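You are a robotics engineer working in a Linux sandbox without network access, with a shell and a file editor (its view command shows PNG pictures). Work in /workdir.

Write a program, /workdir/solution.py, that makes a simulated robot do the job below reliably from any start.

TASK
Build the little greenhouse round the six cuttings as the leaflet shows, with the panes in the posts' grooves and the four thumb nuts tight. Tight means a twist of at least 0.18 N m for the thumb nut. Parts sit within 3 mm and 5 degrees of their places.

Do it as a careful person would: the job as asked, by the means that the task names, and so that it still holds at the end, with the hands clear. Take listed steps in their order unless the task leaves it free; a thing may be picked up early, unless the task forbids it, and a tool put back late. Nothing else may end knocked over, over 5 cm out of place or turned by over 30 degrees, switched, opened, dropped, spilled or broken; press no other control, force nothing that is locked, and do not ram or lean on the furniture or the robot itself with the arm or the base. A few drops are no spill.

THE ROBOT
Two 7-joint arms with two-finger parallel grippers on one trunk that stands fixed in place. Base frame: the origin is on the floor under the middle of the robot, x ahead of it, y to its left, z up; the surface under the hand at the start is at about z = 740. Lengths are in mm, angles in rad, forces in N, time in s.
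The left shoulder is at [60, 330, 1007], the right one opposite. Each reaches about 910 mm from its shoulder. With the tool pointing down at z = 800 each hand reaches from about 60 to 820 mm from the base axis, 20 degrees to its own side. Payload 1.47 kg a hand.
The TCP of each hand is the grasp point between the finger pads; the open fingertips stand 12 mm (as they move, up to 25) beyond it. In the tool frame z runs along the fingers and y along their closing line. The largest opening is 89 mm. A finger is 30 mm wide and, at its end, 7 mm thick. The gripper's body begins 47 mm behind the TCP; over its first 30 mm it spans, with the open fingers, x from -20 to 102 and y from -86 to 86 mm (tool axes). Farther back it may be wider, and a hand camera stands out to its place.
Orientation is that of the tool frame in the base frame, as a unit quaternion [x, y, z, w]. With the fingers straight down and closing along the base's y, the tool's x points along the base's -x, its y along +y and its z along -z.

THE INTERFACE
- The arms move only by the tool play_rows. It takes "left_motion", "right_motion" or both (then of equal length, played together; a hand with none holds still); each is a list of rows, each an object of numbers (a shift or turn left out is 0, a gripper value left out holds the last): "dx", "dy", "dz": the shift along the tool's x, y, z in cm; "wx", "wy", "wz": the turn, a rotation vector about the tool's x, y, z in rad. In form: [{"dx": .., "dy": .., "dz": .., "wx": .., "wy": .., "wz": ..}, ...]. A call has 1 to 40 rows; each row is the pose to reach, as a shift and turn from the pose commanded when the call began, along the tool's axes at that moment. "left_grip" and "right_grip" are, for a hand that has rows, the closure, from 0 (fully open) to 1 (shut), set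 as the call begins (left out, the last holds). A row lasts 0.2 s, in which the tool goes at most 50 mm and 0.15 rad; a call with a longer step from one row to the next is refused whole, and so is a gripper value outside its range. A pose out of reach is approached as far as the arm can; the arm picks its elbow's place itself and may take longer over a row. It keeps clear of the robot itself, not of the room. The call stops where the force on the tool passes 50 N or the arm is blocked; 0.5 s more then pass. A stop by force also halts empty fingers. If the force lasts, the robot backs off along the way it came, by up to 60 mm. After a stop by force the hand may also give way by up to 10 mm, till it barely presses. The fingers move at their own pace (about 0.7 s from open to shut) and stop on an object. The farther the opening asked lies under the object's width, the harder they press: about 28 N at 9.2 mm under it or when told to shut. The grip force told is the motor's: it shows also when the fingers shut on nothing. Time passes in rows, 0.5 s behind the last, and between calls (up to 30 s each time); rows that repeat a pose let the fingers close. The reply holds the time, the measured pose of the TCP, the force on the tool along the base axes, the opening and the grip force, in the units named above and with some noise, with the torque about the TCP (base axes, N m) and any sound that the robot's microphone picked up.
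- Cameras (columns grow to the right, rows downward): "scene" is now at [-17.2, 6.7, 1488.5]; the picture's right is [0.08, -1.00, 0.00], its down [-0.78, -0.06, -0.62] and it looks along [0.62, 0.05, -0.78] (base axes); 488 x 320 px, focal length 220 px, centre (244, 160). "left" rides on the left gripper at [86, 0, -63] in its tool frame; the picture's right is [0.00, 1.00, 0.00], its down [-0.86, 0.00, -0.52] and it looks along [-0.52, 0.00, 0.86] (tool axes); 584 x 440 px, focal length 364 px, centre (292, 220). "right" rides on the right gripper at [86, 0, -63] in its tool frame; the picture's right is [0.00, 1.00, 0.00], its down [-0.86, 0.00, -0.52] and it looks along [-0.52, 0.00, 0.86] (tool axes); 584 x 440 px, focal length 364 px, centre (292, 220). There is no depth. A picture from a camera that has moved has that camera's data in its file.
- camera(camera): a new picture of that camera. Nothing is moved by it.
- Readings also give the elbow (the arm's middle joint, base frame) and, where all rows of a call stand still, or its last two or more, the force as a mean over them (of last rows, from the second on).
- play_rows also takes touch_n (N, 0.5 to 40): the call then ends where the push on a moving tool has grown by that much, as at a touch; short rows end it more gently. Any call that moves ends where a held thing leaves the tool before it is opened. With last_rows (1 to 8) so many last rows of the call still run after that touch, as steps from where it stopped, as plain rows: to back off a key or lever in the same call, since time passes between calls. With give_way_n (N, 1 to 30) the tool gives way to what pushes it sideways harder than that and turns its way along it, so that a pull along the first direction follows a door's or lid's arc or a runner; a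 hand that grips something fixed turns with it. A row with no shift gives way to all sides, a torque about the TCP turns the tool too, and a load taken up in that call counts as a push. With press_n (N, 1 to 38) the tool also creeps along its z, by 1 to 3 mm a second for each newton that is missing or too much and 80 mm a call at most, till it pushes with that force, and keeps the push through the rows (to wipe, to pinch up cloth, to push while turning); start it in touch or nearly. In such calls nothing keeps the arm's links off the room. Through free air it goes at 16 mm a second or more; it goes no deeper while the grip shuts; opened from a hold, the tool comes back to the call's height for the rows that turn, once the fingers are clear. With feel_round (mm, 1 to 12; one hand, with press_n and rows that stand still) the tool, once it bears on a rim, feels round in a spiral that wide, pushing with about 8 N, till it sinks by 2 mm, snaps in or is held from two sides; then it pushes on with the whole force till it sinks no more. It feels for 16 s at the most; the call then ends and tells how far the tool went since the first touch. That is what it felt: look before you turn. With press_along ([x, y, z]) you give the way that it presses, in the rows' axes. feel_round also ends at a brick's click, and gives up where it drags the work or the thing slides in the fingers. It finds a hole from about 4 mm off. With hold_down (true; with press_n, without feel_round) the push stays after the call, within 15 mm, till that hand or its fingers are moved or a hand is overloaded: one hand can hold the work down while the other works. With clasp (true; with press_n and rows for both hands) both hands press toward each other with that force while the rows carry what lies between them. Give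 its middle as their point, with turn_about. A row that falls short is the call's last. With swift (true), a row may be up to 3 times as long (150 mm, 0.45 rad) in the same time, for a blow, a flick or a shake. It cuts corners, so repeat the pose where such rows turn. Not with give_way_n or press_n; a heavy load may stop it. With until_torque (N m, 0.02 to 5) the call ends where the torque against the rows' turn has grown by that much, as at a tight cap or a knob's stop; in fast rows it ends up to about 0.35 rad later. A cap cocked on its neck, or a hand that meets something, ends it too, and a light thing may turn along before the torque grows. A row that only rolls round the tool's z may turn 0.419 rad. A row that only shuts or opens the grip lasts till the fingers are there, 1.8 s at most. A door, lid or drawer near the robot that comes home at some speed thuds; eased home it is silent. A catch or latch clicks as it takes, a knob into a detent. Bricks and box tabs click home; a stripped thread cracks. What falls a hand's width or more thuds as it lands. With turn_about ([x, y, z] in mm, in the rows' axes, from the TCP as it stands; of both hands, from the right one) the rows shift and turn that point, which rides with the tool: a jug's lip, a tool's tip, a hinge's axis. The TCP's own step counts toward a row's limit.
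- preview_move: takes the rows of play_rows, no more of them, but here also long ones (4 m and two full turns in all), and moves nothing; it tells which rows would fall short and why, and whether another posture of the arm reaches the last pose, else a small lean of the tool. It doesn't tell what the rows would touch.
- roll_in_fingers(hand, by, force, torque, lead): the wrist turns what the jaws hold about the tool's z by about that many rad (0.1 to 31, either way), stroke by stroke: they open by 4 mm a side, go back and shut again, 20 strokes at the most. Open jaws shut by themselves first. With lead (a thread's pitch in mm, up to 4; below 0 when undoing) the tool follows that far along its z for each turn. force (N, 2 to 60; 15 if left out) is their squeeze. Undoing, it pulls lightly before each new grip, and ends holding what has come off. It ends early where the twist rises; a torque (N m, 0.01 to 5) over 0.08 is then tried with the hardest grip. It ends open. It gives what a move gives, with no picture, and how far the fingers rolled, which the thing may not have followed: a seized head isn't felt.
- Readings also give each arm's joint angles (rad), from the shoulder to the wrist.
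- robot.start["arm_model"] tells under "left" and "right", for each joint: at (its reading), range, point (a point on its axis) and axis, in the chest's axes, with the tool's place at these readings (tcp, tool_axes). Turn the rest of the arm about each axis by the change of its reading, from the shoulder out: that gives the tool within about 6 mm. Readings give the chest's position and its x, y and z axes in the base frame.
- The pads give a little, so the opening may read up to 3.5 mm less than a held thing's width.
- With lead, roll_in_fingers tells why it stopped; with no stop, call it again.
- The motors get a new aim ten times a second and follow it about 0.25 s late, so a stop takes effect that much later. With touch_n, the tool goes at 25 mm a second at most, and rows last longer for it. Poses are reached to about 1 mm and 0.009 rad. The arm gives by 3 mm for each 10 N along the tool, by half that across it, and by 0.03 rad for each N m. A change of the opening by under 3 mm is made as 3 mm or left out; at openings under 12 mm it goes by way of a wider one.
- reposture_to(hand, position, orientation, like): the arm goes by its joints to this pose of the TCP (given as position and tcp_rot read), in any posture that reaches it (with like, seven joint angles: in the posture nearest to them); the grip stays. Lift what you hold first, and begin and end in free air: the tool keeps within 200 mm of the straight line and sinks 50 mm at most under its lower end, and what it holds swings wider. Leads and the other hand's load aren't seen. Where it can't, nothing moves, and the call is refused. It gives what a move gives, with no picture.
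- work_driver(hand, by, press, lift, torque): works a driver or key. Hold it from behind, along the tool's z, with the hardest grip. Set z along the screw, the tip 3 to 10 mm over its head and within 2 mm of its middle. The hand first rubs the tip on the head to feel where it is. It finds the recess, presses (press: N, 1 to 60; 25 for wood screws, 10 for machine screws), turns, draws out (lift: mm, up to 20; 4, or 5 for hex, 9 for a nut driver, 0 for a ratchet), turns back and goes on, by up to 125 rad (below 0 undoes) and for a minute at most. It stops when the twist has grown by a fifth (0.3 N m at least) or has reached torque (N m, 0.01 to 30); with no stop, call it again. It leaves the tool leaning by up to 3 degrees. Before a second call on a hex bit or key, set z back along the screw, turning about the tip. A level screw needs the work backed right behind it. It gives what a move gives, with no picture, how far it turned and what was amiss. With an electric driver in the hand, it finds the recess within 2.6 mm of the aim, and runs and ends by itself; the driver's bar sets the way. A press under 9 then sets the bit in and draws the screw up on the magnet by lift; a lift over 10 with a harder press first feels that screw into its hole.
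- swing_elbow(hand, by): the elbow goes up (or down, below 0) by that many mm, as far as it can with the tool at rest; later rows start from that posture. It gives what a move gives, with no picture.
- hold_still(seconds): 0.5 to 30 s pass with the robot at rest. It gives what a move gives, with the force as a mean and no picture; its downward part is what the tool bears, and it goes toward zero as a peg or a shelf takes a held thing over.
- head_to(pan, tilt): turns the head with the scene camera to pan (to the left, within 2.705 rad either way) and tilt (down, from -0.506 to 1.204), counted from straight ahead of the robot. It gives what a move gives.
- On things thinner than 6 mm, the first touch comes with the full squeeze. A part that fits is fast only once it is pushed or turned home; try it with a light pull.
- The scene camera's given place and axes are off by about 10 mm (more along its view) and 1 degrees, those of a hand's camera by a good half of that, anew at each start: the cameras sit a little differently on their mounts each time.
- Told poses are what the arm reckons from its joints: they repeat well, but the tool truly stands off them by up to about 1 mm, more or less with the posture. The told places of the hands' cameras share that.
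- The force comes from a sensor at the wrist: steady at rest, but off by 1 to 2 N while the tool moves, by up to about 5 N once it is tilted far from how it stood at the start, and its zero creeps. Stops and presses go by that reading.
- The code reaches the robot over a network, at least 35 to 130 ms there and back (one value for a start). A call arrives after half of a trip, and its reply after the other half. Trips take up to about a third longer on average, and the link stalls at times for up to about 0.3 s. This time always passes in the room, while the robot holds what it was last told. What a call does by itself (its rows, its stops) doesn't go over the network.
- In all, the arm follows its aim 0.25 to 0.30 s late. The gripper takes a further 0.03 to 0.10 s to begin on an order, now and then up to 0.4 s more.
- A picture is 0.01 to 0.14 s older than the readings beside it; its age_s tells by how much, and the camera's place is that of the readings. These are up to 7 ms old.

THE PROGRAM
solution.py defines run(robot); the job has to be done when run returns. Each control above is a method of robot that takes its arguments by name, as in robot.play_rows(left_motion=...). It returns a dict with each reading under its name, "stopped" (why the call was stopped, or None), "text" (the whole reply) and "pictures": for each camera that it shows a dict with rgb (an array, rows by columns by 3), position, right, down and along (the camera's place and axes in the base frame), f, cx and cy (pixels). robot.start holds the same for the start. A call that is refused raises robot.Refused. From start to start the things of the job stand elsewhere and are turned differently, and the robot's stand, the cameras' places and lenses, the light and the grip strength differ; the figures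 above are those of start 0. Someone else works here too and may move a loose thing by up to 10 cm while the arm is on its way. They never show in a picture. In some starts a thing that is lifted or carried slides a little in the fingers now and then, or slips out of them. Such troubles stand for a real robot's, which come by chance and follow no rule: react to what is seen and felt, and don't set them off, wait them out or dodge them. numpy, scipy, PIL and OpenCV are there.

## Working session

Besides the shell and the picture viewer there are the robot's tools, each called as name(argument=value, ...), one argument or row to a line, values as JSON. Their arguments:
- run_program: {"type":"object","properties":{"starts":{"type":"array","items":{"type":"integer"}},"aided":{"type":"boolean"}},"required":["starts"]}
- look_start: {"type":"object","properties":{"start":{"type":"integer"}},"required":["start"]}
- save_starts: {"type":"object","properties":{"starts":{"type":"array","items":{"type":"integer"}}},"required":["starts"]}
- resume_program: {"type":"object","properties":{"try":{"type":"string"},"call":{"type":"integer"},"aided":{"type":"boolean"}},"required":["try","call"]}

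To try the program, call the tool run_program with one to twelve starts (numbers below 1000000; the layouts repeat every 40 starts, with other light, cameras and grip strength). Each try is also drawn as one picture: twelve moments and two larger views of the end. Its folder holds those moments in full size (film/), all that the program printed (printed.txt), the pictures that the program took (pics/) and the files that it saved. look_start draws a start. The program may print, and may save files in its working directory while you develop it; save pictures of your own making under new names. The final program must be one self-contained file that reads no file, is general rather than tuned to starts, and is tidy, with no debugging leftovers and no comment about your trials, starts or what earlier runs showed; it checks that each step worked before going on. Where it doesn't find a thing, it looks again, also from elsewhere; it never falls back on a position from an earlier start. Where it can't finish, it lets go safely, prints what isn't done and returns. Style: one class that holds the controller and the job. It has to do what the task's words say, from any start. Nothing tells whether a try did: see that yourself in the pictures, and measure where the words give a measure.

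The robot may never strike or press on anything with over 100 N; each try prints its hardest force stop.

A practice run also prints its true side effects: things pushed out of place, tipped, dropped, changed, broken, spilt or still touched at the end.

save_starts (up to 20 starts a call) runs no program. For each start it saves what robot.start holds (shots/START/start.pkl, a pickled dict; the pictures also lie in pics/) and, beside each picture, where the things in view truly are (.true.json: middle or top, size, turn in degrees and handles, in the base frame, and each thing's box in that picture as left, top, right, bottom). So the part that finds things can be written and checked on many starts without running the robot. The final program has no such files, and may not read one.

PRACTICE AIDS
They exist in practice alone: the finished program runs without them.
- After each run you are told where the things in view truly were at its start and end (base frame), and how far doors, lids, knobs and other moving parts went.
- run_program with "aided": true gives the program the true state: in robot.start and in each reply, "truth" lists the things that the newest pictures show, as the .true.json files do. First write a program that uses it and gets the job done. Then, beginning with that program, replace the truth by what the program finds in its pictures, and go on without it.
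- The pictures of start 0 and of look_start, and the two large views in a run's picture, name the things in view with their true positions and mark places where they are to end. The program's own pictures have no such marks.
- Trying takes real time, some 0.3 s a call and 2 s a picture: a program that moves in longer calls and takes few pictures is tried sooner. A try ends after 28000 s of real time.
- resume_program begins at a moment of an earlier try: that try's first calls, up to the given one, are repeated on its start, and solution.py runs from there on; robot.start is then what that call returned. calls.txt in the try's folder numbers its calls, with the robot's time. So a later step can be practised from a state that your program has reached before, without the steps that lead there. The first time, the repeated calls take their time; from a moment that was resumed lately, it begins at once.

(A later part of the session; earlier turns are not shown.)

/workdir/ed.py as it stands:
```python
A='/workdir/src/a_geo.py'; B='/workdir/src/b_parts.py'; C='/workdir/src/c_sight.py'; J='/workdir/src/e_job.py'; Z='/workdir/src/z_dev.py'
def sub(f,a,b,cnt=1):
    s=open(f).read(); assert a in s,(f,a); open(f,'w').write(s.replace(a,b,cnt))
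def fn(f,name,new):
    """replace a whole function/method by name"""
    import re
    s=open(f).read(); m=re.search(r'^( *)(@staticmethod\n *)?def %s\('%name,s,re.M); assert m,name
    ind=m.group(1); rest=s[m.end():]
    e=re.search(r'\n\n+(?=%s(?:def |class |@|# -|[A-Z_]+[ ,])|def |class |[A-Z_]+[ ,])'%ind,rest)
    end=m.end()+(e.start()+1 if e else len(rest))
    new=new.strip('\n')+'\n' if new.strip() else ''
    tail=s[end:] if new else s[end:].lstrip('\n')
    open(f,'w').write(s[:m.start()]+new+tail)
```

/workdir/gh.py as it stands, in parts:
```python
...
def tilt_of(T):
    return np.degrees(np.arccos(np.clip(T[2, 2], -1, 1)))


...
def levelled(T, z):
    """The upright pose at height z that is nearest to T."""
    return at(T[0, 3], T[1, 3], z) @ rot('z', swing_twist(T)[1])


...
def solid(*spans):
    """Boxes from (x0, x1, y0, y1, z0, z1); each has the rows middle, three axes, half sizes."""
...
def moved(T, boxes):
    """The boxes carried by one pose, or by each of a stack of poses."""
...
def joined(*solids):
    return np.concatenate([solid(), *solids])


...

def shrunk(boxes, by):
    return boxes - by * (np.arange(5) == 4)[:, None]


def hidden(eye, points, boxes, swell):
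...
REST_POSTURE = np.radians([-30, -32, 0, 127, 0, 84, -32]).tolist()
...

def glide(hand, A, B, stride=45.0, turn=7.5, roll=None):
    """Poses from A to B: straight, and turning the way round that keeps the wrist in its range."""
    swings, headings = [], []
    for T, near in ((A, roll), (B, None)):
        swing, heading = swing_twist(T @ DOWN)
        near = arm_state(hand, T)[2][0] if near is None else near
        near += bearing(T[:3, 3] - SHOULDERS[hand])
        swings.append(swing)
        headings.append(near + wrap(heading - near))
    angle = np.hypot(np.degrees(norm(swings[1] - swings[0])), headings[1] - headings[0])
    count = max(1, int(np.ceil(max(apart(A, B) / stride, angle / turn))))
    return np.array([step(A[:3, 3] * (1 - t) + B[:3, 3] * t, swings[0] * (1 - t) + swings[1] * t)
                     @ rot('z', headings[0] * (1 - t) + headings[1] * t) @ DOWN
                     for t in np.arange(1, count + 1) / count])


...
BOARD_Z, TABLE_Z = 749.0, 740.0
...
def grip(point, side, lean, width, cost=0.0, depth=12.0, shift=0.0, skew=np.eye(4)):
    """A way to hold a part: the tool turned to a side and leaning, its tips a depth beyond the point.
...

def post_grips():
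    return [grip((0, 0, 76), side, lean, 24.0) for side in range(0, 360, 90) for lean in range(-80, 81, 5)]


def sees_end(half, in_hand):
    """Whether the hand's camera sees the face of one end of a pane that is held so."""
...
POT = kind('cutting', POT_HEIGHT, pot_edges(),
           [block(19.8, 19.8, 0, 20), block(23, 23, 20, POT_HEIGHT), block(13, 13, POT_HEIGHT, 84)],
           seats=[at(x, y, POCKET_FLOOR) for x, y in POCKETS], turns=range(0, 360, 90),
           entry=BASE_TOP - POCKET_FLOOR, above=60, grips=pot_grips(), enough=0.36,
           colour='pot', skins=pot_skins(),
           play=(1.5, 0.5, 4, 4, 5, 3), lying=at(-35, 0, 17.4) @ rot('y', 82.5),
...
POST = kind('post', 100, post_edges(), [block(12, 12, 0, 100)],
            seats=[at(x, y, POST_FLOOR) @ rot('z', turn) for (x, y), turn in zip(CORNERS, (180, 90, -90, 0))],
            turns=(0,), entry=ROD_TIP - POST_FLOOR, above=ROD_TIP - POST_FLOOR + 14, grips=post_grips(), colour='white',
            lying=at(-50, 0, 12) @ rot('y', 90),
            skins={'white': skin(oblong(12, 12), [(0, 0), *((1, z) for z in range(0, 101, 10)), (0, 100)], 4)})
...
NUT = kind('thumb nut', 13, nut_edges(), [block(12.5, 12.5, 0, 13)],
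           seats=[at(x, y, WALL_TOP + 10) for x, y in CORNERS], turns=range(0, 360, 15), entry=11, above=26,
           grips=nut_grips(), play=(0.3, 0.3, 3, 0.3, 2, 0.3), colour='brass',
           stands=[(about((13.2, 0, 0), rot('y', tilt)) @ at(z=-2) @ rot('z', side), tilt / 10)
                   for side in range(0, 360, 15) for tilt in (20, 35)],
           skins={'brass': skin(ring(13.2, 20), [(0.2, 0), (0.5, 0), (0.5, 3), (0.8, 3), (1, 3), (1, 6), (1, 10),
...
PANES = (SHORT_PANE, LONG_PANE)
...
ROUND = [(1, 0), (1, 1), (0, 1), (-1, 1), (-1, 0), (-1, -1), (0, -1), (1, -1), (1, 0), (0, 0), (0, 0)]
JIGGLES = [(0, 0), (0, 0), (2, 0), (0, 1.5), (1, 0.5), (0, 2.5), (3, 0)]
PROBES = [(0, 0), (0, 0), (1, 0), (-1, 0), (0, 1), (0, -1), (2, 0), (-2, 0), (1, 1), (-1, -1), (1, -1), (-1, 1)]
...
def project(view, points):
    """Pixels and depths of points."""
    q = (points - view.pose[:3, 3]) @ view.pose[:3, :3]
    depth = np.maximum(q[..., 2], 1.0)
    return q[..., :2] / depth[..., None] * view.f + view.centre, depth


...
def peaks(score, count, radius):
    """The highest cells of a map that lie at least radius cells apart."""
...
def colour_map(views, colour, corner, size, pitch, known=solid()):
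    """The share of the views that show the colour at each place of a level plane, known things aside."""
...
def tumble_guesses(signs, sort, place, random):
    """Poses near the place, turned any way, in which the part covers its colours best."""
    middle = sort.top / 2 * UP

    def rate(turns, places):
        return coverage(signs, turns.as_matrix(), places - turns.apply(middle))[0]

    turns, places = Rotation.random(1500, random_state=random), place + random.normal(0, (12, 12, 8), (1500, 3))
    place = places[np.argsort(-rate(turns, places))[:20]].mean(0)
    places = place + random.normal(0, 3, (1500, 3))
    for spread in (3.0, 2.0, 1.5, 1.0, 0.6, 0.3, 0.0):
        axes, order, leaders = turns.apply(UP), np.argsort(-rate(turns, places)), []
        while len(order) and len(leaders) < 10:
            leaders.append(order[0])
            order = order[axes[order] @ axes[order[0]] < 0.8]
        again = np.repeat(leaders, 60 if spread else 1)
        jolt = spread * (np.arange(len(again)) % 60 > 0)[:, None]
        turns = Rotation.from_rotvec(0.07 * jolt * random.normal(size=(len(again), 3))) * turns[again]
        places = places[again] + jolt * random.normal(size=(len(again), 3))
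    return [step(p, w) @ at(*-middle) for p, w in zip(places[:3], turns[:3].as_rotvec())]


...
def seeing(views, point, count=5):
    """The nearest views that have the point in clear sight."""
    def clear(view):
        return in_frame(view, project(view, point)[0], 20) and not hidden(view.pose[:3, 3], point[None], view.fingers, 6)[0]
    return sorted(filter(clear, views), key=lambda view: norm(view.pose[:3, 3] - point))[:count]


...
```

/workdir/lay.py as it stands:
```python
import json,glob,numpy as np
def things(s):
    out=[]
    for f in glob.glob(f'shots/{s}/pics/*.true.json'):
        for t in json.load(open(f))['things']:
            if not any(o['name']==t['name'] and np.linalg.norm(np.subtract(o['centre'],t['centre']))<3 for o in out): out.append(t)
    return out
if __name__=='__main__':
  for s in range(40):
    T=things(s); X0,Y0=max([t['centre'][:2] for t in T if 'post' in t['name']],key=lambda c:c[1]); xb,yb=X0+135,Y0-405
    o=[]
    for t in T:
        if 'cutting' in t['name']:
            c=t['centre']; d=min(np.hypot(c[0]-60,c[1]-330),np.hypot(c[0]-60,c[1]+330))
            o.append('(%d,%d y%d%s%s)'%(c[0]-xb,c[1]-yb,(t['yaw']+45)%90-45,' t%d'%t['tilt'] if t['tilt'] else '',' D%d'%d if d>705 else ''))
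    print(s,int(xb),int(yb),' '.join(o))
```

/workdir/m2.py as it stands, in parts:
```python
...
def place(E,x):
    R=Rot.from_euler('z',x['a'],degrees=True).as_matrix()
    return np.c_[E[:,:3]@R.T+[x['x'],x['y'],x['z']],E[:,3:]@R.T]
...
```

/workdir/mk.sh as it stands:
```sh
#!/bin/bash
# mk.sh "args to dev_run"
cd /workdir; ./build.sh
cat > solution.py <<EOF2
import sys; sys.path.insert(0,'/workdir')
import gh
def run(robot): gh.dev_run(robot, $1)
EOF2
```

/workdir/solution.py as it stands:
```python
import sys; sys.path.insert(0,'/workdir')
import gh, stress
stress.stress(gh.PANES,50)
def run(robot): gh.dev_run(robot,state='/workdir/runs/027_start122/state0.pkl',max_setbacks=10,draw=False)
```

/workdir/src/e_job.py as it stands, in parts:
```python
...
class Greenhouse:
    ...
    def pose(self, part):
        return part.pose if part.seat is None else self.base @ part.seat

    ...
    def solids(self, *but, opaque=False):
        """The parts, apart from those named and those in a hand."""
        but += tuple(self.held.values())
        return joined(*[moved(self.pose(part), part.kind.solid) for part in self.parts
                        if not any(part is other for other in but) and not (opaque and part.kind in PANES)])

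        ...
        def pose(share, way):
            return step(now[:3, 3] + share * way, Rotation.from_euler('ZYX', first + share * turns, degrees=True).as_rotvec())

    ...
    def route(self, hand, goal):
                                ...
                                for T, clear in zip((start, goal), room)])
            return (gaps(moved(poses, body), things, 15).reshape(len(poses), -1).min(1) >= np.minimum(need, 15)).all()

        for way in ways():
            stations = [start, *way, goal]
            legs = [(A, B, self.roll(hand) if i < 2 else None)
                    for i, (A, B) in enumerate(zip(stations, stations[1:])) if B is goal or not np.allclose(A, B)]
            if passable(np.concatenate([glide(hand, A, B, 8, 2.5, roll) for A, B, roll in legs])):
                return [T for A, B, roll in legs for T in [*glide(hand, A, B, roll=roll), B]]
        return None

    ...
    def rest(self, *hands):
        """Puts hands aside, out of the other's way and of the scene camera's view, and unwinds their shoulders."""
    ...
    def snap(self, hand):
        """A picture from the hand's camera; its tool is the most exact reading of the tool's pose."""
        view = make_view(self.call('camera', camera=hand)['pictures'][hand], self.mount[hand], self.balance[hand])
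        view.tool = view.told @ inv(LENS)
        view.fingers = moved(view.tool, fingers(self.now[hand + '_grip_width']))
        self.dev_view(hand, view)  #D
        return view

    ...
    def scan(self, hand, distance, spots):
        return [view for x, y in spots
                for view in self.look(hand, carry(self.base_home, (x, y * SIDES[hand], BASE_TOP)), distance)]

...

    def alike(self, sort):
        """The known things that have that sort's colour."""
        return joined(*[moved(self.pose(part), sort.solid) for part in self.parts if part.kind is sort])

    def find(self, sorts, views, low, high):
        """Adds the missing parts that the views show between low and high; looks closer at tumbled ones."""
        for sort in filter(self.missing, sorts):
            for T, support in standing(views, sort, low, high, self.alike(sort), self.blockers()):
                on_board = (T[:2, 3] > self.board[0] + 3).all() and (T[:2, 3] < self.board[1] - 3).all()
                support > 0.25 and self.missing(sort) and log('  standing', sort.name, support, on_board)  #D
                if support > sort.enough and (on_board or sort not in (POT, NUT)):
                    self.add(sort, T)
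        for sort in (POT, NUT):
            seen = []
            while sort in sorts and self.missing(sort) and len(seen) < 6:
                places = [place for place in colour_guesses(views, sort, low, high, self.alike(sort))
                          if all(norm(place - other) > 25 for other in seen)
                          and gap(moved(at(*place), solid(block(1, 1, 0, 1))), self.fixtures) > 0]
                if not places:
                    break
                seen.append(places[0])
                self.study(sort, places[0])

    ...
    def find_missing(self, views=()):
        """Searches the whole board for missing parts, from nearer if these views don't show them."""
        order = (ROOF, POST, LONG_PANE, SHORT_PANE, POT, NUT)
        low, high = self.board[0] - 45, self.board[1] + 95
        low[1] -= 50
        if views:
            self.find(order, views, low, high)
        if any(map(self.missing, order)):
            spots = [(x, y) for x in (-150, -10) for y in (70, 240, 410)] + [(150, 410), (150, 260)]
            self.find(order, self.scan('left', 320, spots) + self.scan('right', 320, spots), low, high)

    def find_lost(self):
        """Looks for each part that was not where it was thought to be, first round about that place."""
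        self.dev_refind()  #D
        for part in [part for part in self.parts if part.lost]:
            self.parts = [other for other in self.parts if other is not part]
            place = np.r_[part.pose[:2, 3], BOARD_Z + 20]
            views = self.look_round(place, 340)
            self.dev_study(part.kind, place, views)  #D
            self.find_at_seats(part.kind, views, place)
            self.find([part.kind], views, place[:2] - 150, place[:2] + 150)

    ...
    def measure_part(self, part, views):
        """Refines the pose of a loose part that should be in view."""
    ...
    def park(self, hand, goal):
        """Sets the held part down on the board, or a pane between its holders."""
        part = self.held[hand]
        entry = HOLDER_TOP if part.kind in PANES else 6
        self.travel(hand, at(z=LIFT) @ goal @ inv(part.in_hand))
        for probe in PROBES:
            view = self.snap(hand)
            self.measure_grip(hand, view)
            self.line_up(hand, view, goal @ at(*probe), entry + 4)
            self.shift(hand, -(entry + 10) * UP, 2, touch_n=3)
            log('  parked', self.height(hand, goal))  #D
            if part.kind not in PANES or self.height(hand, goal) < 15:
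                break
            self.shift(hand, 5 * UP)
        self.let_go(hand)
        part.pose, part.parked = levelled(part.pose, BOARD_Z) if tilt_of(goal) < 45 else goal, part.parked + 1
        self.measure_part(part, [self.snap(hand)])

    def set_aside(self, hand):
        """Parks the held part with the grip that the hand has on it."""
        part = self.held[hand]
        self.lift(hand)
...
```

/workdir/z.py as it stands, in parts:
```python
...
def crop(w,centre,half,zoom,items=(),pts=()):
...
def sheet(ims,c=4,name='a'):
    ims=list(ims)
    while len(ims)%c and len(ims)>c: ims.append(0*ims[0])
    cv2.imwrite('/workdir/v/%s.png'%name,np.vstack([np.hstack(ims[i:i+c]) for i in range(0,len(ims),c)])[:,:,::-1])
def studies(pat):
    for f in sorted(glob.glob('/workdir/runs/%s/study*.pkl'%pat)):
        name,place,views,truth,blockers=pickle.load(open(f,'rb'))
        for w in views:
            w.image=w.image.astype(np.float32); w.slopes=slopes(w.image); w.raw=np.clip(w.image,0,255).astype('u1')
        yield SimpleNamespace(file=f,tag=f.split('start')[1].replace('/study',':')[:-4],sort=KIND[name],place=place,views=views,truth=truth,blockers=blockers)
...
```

resume_program(
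  try="027_start122",
  call=62,
  aided=true,
)

```text
start 122: the program ran to its end; ended at 152 s after 22 calls; force stops 0; side effects: gh pane1 is still touched; picture: runs/030_start122/film.png
truly, at the start (base frame, mm): cocoon cutting middle [535.0, -75.0, 791.0], turned -74.0 degrees; cocoon cutting middle [555.0, -240.0, 791.0], turned 0.0 degrees; cocoon cutting middle [533.0, -413.0, 785.0], turned 21.0 degrees; cocoon cutting middle [676.0, -117.0, 791.0], turned 179.0 degrees; cocoon cutting middle [606.0, -371.0, 791.0], turned 76.0 degrees; cocoon cutting middle [686.0, -354.0, 791.0], turned 76.0 degrees; corner post middle [580.0, 470.0, 799.0], turned 0.0 degrees; corner post middle [580.0, 408.0, 799.0], turned -180.0 degrees; corner post middle [580.0, 346.0, 799.0], turned -90.0 degrees; corner post middle [580.0, 284.0, 799.0], turned 90.0 degrees; long pane middle [835.0, -235.0, 796.0], turned -90.0 degrees; long pane middle [790.0, -235.0, 796.0], turned -90.0 degrees; short pane middle [745.0, -235.0, 796.0], turned -90.0 degrees; short pane middle [700.0, -235.0, 796.0], turned -90.0 degrees; greenhouse roof middle [764.0, 457.0, 765.0], turned 4.0 degrees; thumb nut middle [744.0, 320.0, 755.0], turned -111.0 degrees
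truly, at the end (base frame, mm): cocoon cutting middle [535.0, -75.0, 791.0], turned -74.0 degrees; cocoon cutting middle [555.0, -240.0, 791.0], turned 0.0 degrees; cocoon cutting middle [676.0, -117.0, 791.0], turned 179.0 degrees; cocoon cutting middle [686.0, -354.0, 791.0], turned 76.0 degrees; corner post middle [580.0, 470.0, 799.0], turned 0.0 degrees; corner post middle [580.0, 408.0, 799.0], turned -180.0 degrees; corner post middle [580.0, 346.0, 799.0], turned -90.0 degrees; corner post middle [580.0, 284.0, 799.0], turned 90.0 degrees; long pane middle [835.0, -235.0, 796.0], turned -90.0 degrees; long pane middle [629.0, 58.0, 1010.0], turned -90.0 degrees; short pane middle [745.0, -235.0, 796.0], turned -90.0 degrees; short pane middle [700.0, -235.0, 796.0], turned -90.0 degrees; greenhouse roof middle [764.0, 457.0, 765.0], turned 4.0 degrees; thumb nut middle [744.0, 320.0, 755.0], turned -111.0 degrees; thumb nut middle [778.0, 223.0, 755.0], turned -115.0 degrees; thumb nut middle [667.0, 298.0, 755.0], turned 117.0 degrees
Setback: the right hand did not arrive (no clear way)
Setback: there is no place to set a long pane down
Setback: there is no place to set a long pane down
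Setback: there is no place to set a long pane down
Setback: there is no place to set a long pane down
Setback: there is no place to set a long pane down
Setback: there is no place to set a long pane down
Setback: there is no place to set a long pane down
Setback: there is no place to set a long pane down
Setback: there is no place to set a long pane down
FAILED Setback('there is no place to set a long pane down')
```

```bash
cd /workdir/runs; grep -c shut 030*/log.txt; grep "SLIP\|TRUE\|sound\|Error\|SETB\| add" 030*/log.txt | cut -c1-160
```

```text
1
75 140s SETBACK the right hand did not arrive (no clear way)
76 144s SETBACK there is no place to set a long pane down
77 145s SETBACK there is no place to set a long pane down
78 146s SETBACK there is no place to set a long pane down
79 147s SETBACK there is no place to set a long pane down
80 148s SETBACK there is no place to set a long pane down
81 149s SETBACK there is no place to set a long pane down
82 150s SETBACK there is no place to set a long pane down
83 151s SETBACK there is no place to set a long pane down
84 152s SETBACK there is no place to set a long pane down
```

```bash
cd /workdir; sed -i 's/027_start122/027_start148/' solution.py
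```

```text
(no output)
```

resume_program(
  try="027_start148",
  call=74,
  aided=true,
)

```text
start 148: the program ran to its end; ended at 574 s after 300 calls; force stops 0; side effects: none; picture: runs/031_start148/film.png
truly, at the start (base frame, mm): cocoon cutting middle [477.0, -101.0, 791.0], turned 72.0 degrees; cocoon cutting middle [514.0, -429.0, 763.0], turned 14.0 degrees; cocoon cutting middle [368.0, 15.0, 791.0], turned 99.0 degrees; cocoon cutting middle [388.0, -231.0, 791.0], turned -138.0 degrees; cocoon cutting middle [767.0, -237.0, 791.0], turned 3.0 degrees; cocoon cutting middle [595.0, -376.0, 791.0], turned -24.0 degrees; corner post middle [430.0, 470.0, 799.0], turned 0.0 degrees; corner post middle [430.0, 408.0, 799.0], turned -180.0 degrees; corner post middle [430.0, 346.0, 799.0], turned -90.0 degrees; corner post middle [430.0, 284.0, 799.0], turned 90.0 degrees; long pane middle [685.0, -235.0, 796.0], turned -90.0 degrees; long pane middle [640.0, -235.0, 796.0], turned -90.0 degrees; short pane middle [595.0, -235.0, 796.0], turned -90.0 degrees; short pane middle [550.0, -235.0, 796.0], turned -90.0 degrees; greenhouse roof middle [609.0, 455.0, 765.0], turned -37.0 degrees; thumb nut middle [353.0, 406.0, 752.0], turned -71.0 degrees
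truly, at the end (base frame, mm): cocoon cutting middle [477.0, -101.0, 791.0], turned 72.0 degrees; cocoon cutting middle [514.0, -429.0, 763.0], turned 14.0 degrees; cocoon cutting middle [368.0, 15.0, 791.0], turned 99.0 degrees; cocoon cutting middle [388.0, -231.0, 791.0], turned -138.0 degrees; cocoon cutting middle [767.0, -237.0, 791.0], turned 3.0 degrees; cocoon cutting middle [595.0, -376.0, 791.0], turned -24.0 degrees; corner post middle [430.0, 470.0, 799.0], turned 0.0 degrees; corner post middle [430.0, 408.0, 799.0], turned -180.0 degrees; corner post middle [430.0, 346.0, 799.0], turned -90.0 degrees; corner post middle [430.0, 284.0, 799.0], turned 90.0 degrees; long pane middle [685.0, -235.0, 796.0], turned -90.0 degrees; long pane middle [642.0, -240.0, 812.0], turned -91.0 degrees; short pane middle [595.0, -235.0, 796.0], turned -90.0 degrees; short pane middle [549.0, -235.0, 796.0], turned -90.0 degrees; greenhouse roof middle [609.0, 455.0, 765.0], turned -37.0 degrees; thumb nut middle [353.0, 406.0, 752.0], turned -71.0 degrees
Setback: a short pane is not where it was
Setback: a long pane slipped out
ok
```

```bash
cd /workdir/runs; grep -c shut 031*/log.txt; grep "SLIP\|TRUE\|sound\|Error\|SETB\| add" 031*/log.txt | cut -c1-160
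```

```text
13
113 198s SETBACK a short pane is not where it was
118 208s TRUE [([549.0, -235.0, 796.0], -90.0, 1)]
131 231s  add short pane True [30.12 -298.14 -0.94] 0.01 err [-0.3 1.3 -0.4] yaw 0 tilt 0/0
353 535s SLIP long pane [621.9 -179.9 896.8] since 4.00 from [640.26 -213.4 748.49]
353 535s SETBACK a long pane slipped out
360 547s TRUE [([642.0, -240.0, 812.0], -91.0, 10)]
374 574s  add long pane True [119.8 -297.74 -0.93] 0.08 err [-0.3 1.5 -0.2] yaw 0 tilt 0/0
```

```bash
cd /workdir; awk '$1>=95 && $1<=113' runs/031*/log.txt | cut -c1-150; awk '$1>=345' runs/031*/log.txt | cut -c1-150; python3 - <<'E'
from z import *
for s in studies('031*'):
    print(s.file,len(s.views))
ims=[crop(w,project(w,np.array([642,-240,800.]))[0],(150,120),2) for w in s.views]
sheet(ims[:4],2)
E
```

```text
98 174s  measure short pane 0.70 0.77 [-0.22 -1.04 -0.98] err [-0.1 0.1 -0.7] yaw 0 tilt 0/0
101 178s  measure short pane 0.65 0.74 [-0.05 0.07 -0.09] err [-0. 0.2 -0.8] yaw -0 tilt 0/0
103 180s  shut 2.80 [-1.03 0.35 -1.08] [-0.2, 0.3, 0.0]
108 191s  grip short pane 0.75 [0. 0.07 0.] [0.12 0. -0.08]
108 191s  off [1.52 0.39 30.32] [0.25 -0.16 0.13]
110 196s  parked 0.06
113 198s  measure short pane 0.21 0.23 [-1.24 -0.93 0.] err [0.2 -1.1 0.] yaw -1 tilt 0/1
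113 198s SETBACK a short pane is not where it was
346 525s  measure long pane 0.61 0.67 [0.1 -0.83 -0.47] err [0.4 0.6 -0.4] yaw 0 tilt 0/0
349 529s  measure long pane 0.65 0.76 [-0.14 -0.01 -0.06] err [0.3 0.6 -0.5] yaw 0 tilt 0/0
350 531s  shut 2.80 [-0.29 -0.12 -0.57] [0.2, 0.5, 0.6]
353 533s  stop play_rows stopped in row 6 (right hand): the held thing left the tool; the commanded pose is now the measured one
353 535s SLIP long pane [621.9 -179.9 896.8] since 4.00 from [640.26 -213.4 748.49]
353 535s SETBACK a long pane slipped out
360 547s  base 0.78 [0.3 -0.23 0.26] [564.84 64.26 749.78] -0.03
360 547s TRUE [([642.0, -240.0, 812.0], -91.0, 10)]
361 550s  unwind left [6.02 -36.1 -26.87 126.39 -15.7 86.8 -15.53]
371 567s  unwind right [-73.11 -36.38 28.59 126.11 16.62 87.2 -50.19]
374 574s  standing long pane 0.44 True
374 574s  add long pane True [119.8 -297.74 -0.93] 0.08 err [-0.3 1.5 -0.2] yaw 0 tilt 0/0
374 574s == stage 0 done; cpu 93
/workdir/runs/031_start148/study131.pkl 5
/workdir/runs/031_start148/study374.pkl 5
```

View /workdir/v/a.png

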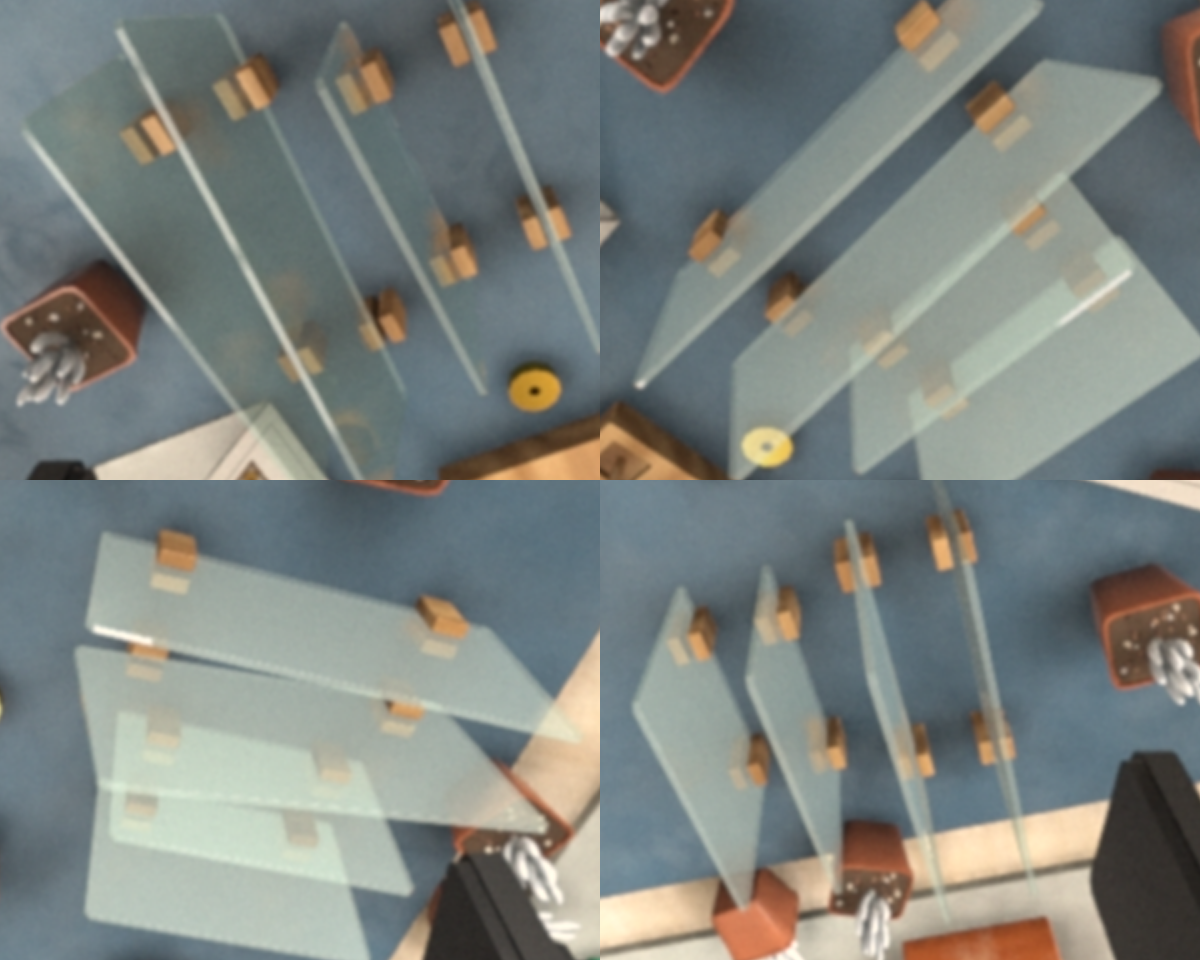

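```bash
cd /workdir; python3 - <<'E'
from ed import *
fn(A,'shrunk','''
def shrunk(boxes, by):
    return np.concatenate([boxes[:, :4], np.maximum(boxes[:, 4:] - by, 0)], 1)
''')
fn(B,'post_grips','''
def post_grips():
    return [grip((0, 0, 76), side, lean, 24.0, (12 - depth) / 6, depth) for side in range(0, 360, 90)
            for lean in range(-90, 91, 5) for depth in ((12, 4, -1) if abs(lean) > 35 else (12,))]
''')
fn(C,'colour_guesses','''
def colour_guesses(views, sort, low, high, known, floors=(0,)):
    """Places between low and high, on one of the floors, with a spot of the part's colour and size that isn't known."""
    width, pitch, scores = 2 * sort.solid[0, 4, 0], 2.0, []
    corners = [np.array([*low, BOARD_Z + floor + 0.4 * width]) for floor in floors]
    for corner in corners:
        share = colour_map(views, sort.colour, corner, np.ceil((np.array(high) - low) / pitch), pitch, known)
        near, far = (cv2.GaussianBlur(share, (0, 0), width * spread / pitch) for spread in (0.25, 0.8))
        scores.append(near - far - 0.15)
    places = [corners[np.argmax([score[i, j] for score in scores])] + (i * pitch, j * pitch, 0)
              for i, j in peaks(np.max(scores, 0), 12, 1.3 * width / pitch)]
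    return [place for place in places if seeing(views, place)]
''')
sub(C,"place + random.normal(0, (12, 12, 8), (1500, 3))","place + random.normal(0, max(12, sort.top / 5), (1500, 3)) * (1, 1, 0.7)")
fn(J,'alike','''
    def alike(self, sort):
        """The known things that have that sort's colour."""
        if sort is POST:
            plants = [moved(self.pose(part), POT.solid[2:]) for part in self.parts if part.kind is POT]
            others = [part for part in self.parts if part.kind in (POT, NUT)]
            return joined(self.fixtures[:1], self.solids(*others), *plants)
        return joined(*[moved(self.pose(part), sort.solid) for part in self.parts if part.kind is sort])
''')
sub(J,"    def find(self, sorts, views, low, high):","    def find(self, sorts, views, low, high, floors=(0,)):")
sub(J,"        for sort in (POT, NUT):\n            seen","        for sort in (POT, NUT, POST):\n            seen")
sub(J,"colour_guesses(views, sort, low, high, self.alike(sort))","colour_guesses(views, sort, low, high, self.alike(sort), floors)")
sub(J,"self.find([part.kind], views, place[:2] - 150, place[:2] + 150)","self.find([part.kind], views, place[:2] - 170, place[:2] + 170, FLOORS)")
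sub(J,"self.scan('right', 320, spots), low, high)","self.scan('right', 320, spots), low, high, FLOORS)")
sub(B,"JIGGLES = ","FLOORS = (0, 22, 44, 66, 96, 127)\nJIGGLES = ")
sub(J,"""        part.pose, part.parked = levelled(part.pose, BOARD_Z) if tilt_of(goal) < 45 else goal, part.parked + 1
        self.measure_part(part, [self.snap(hand)])
""","""        part.pose, part.parked = levelled(part.pose, BOARD_Z) if tilt_of(goal) < 45 else goal, part.parked + 1
        if part.kind is POST:
            part.lost = self.upset = True
        elif part.kind not in PANES:
            self.measure_part(part, [self.snap(hand)])
""")
sub(J,"""                return [T for A, B, roll in legs for T in [*glide(hand, A, B, roll=roll), B]]""",
"""                pace = (45, 7.5) if self.held[hand] is None else (25, 6)
                return [T for A, B, roll in legs for T in [*glide(hand, A, B, *pace, roll), B]]""")
sub(A,"def glide(hand, A, B, stride=45.0, turn=7.5, roll=None):","def glide(hand, A, B, stride, turn, roll):")
E
./mk.sh "max_setbacks=10"; python3 sim.py 1 14
```

```text
Traceback (most recent call last):
  File "/workdir/sim.py", line 55, in <module>
    if __name__=='__main__': main()
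                             ~~~~^^
  File "/workdir/sim.py", line 52, in main
    for st in j.stages()[1:-1]: st()
                                ~~^^
  File "/workdir/gh.py", line 1850, in bring_near
    self.work_off(lambda: (self.base - goal)[0, 3] > 4,
    ~~~~~~~~~~~~~^^^^^^^^^^^^^^^^^^^^^^^^^^^^^^^^^^^^^^
  File "/workdir/gh.py", line 1778, in work_off
    act()
    ~~~^^
  File "/workdir/gh.py", line 1851, in <lambda>
    lambda: self.clear_way() if self.near_base(POT, 12) + self.near_base(NUT, 6) else self.slide_base(goal, RIB_GRIPS))
            ~~~~~~~~~~~~~~^^
  File "/workdir/gh.py", line 1821, in clear_way
    self.move_one((self.near_base(POT, 12), self.free_seats(POT)[::-1][:3]), (self.near_base(NUT, 6), []),
    ~~~~~~~~~~~~~^^^^^^^^^^^^^^^^^^^^^^^^^^^^^^^^^^^^^^^^^^^^^^^^^^^^^^^^^^^^^^^^^^^^^^^^^^^^^^^^^^^^^^^^^
  File "/workdir/gh.py", line 1792, in move_one
    return self.carry_out(move)
           ~~~~~~~~~~~~~~^^^^^^
  File "/workdir/sim.py", line 37, in carry_out
    s.travel(h,p.pose@w.tool@at(z=-BACK_OFF),s.opening_for(p,w)); sk=np.degrees(norm(turn_of(w.in_hand@w.tool)))
    ~~~~~~~~^^^^^^^^^^^^^^^^^^^^^^^^^^^^^^^^^^^^^^^^^^^^^^^^^^^^
  File "/workdir/gh.py", line 1090, in travel
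    self.rest(*(other for other in SIDES if other != hand))
    ~~~~~~~~~^^^^^^^^^^^^^^^^^^^^^^^^^^^^^^^^^^^^^^^^^^^^^^
  File "/workdir/gh.py", line 1114, in rest
    if self.winding(hand) > 20:
       ~~~~~~~~~~~~^^^^^^
  File "/workdir/gh.py", line 961, in winding
    return abs(np.degrees(self.now[hand + '_joint angles'][2]))
                          ~~~~~~~~^^^^^^^^^^^^^^^^^^^^^^^^
KeyError: 'right_joint angles'
```

```bash
cd /workdir && ls && wc -l src/* && cat build.sh mk.sh && cat solution.py
```

```text
__pycache__
build.sh
col.py
devlib.py
diag.py
e1.py
ed.py
final.py
gh.py
lay.py
m.py
m1.py
m2.py
m3.py
m4.py
meas.py
mk.sh
mont.py
off.py
pics
runs
shots
sim.py
sims.sh
solution.py
src
start0
stress.py
summ.py
t.py
t1.py
t2.py
t3.py
t4.py
t5.py
t6.py
t7.py
t8.py
t9.py
v
x.pkl
z.py
   231 src/a_geo.py
   278 src/b_parts.py
   405 src/c_sight.py
   994 src/e_job.py
   125 src/z_dev.py
  2033 total
#!/bin/bash
cd /workdir; cat src/[a-z]_*.py > gh.py
cat src/[a-y]_*.py | grep -v '#D$' > final.py
#!/bin/bash
# mk.sh "args to dev_run"
cd /workdir; ./build.sh
cat > solution.py <<EOF2
import sys; sys.path.insert(0,'/workdir')
import gh
def run(robot): gh.dev_run(robot, $1)
EOF2
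import sys; sys.path.insert(0,'/workdir')
import gh
def run(robot): gh.dev_run(robot, max_setbacks=10)
```

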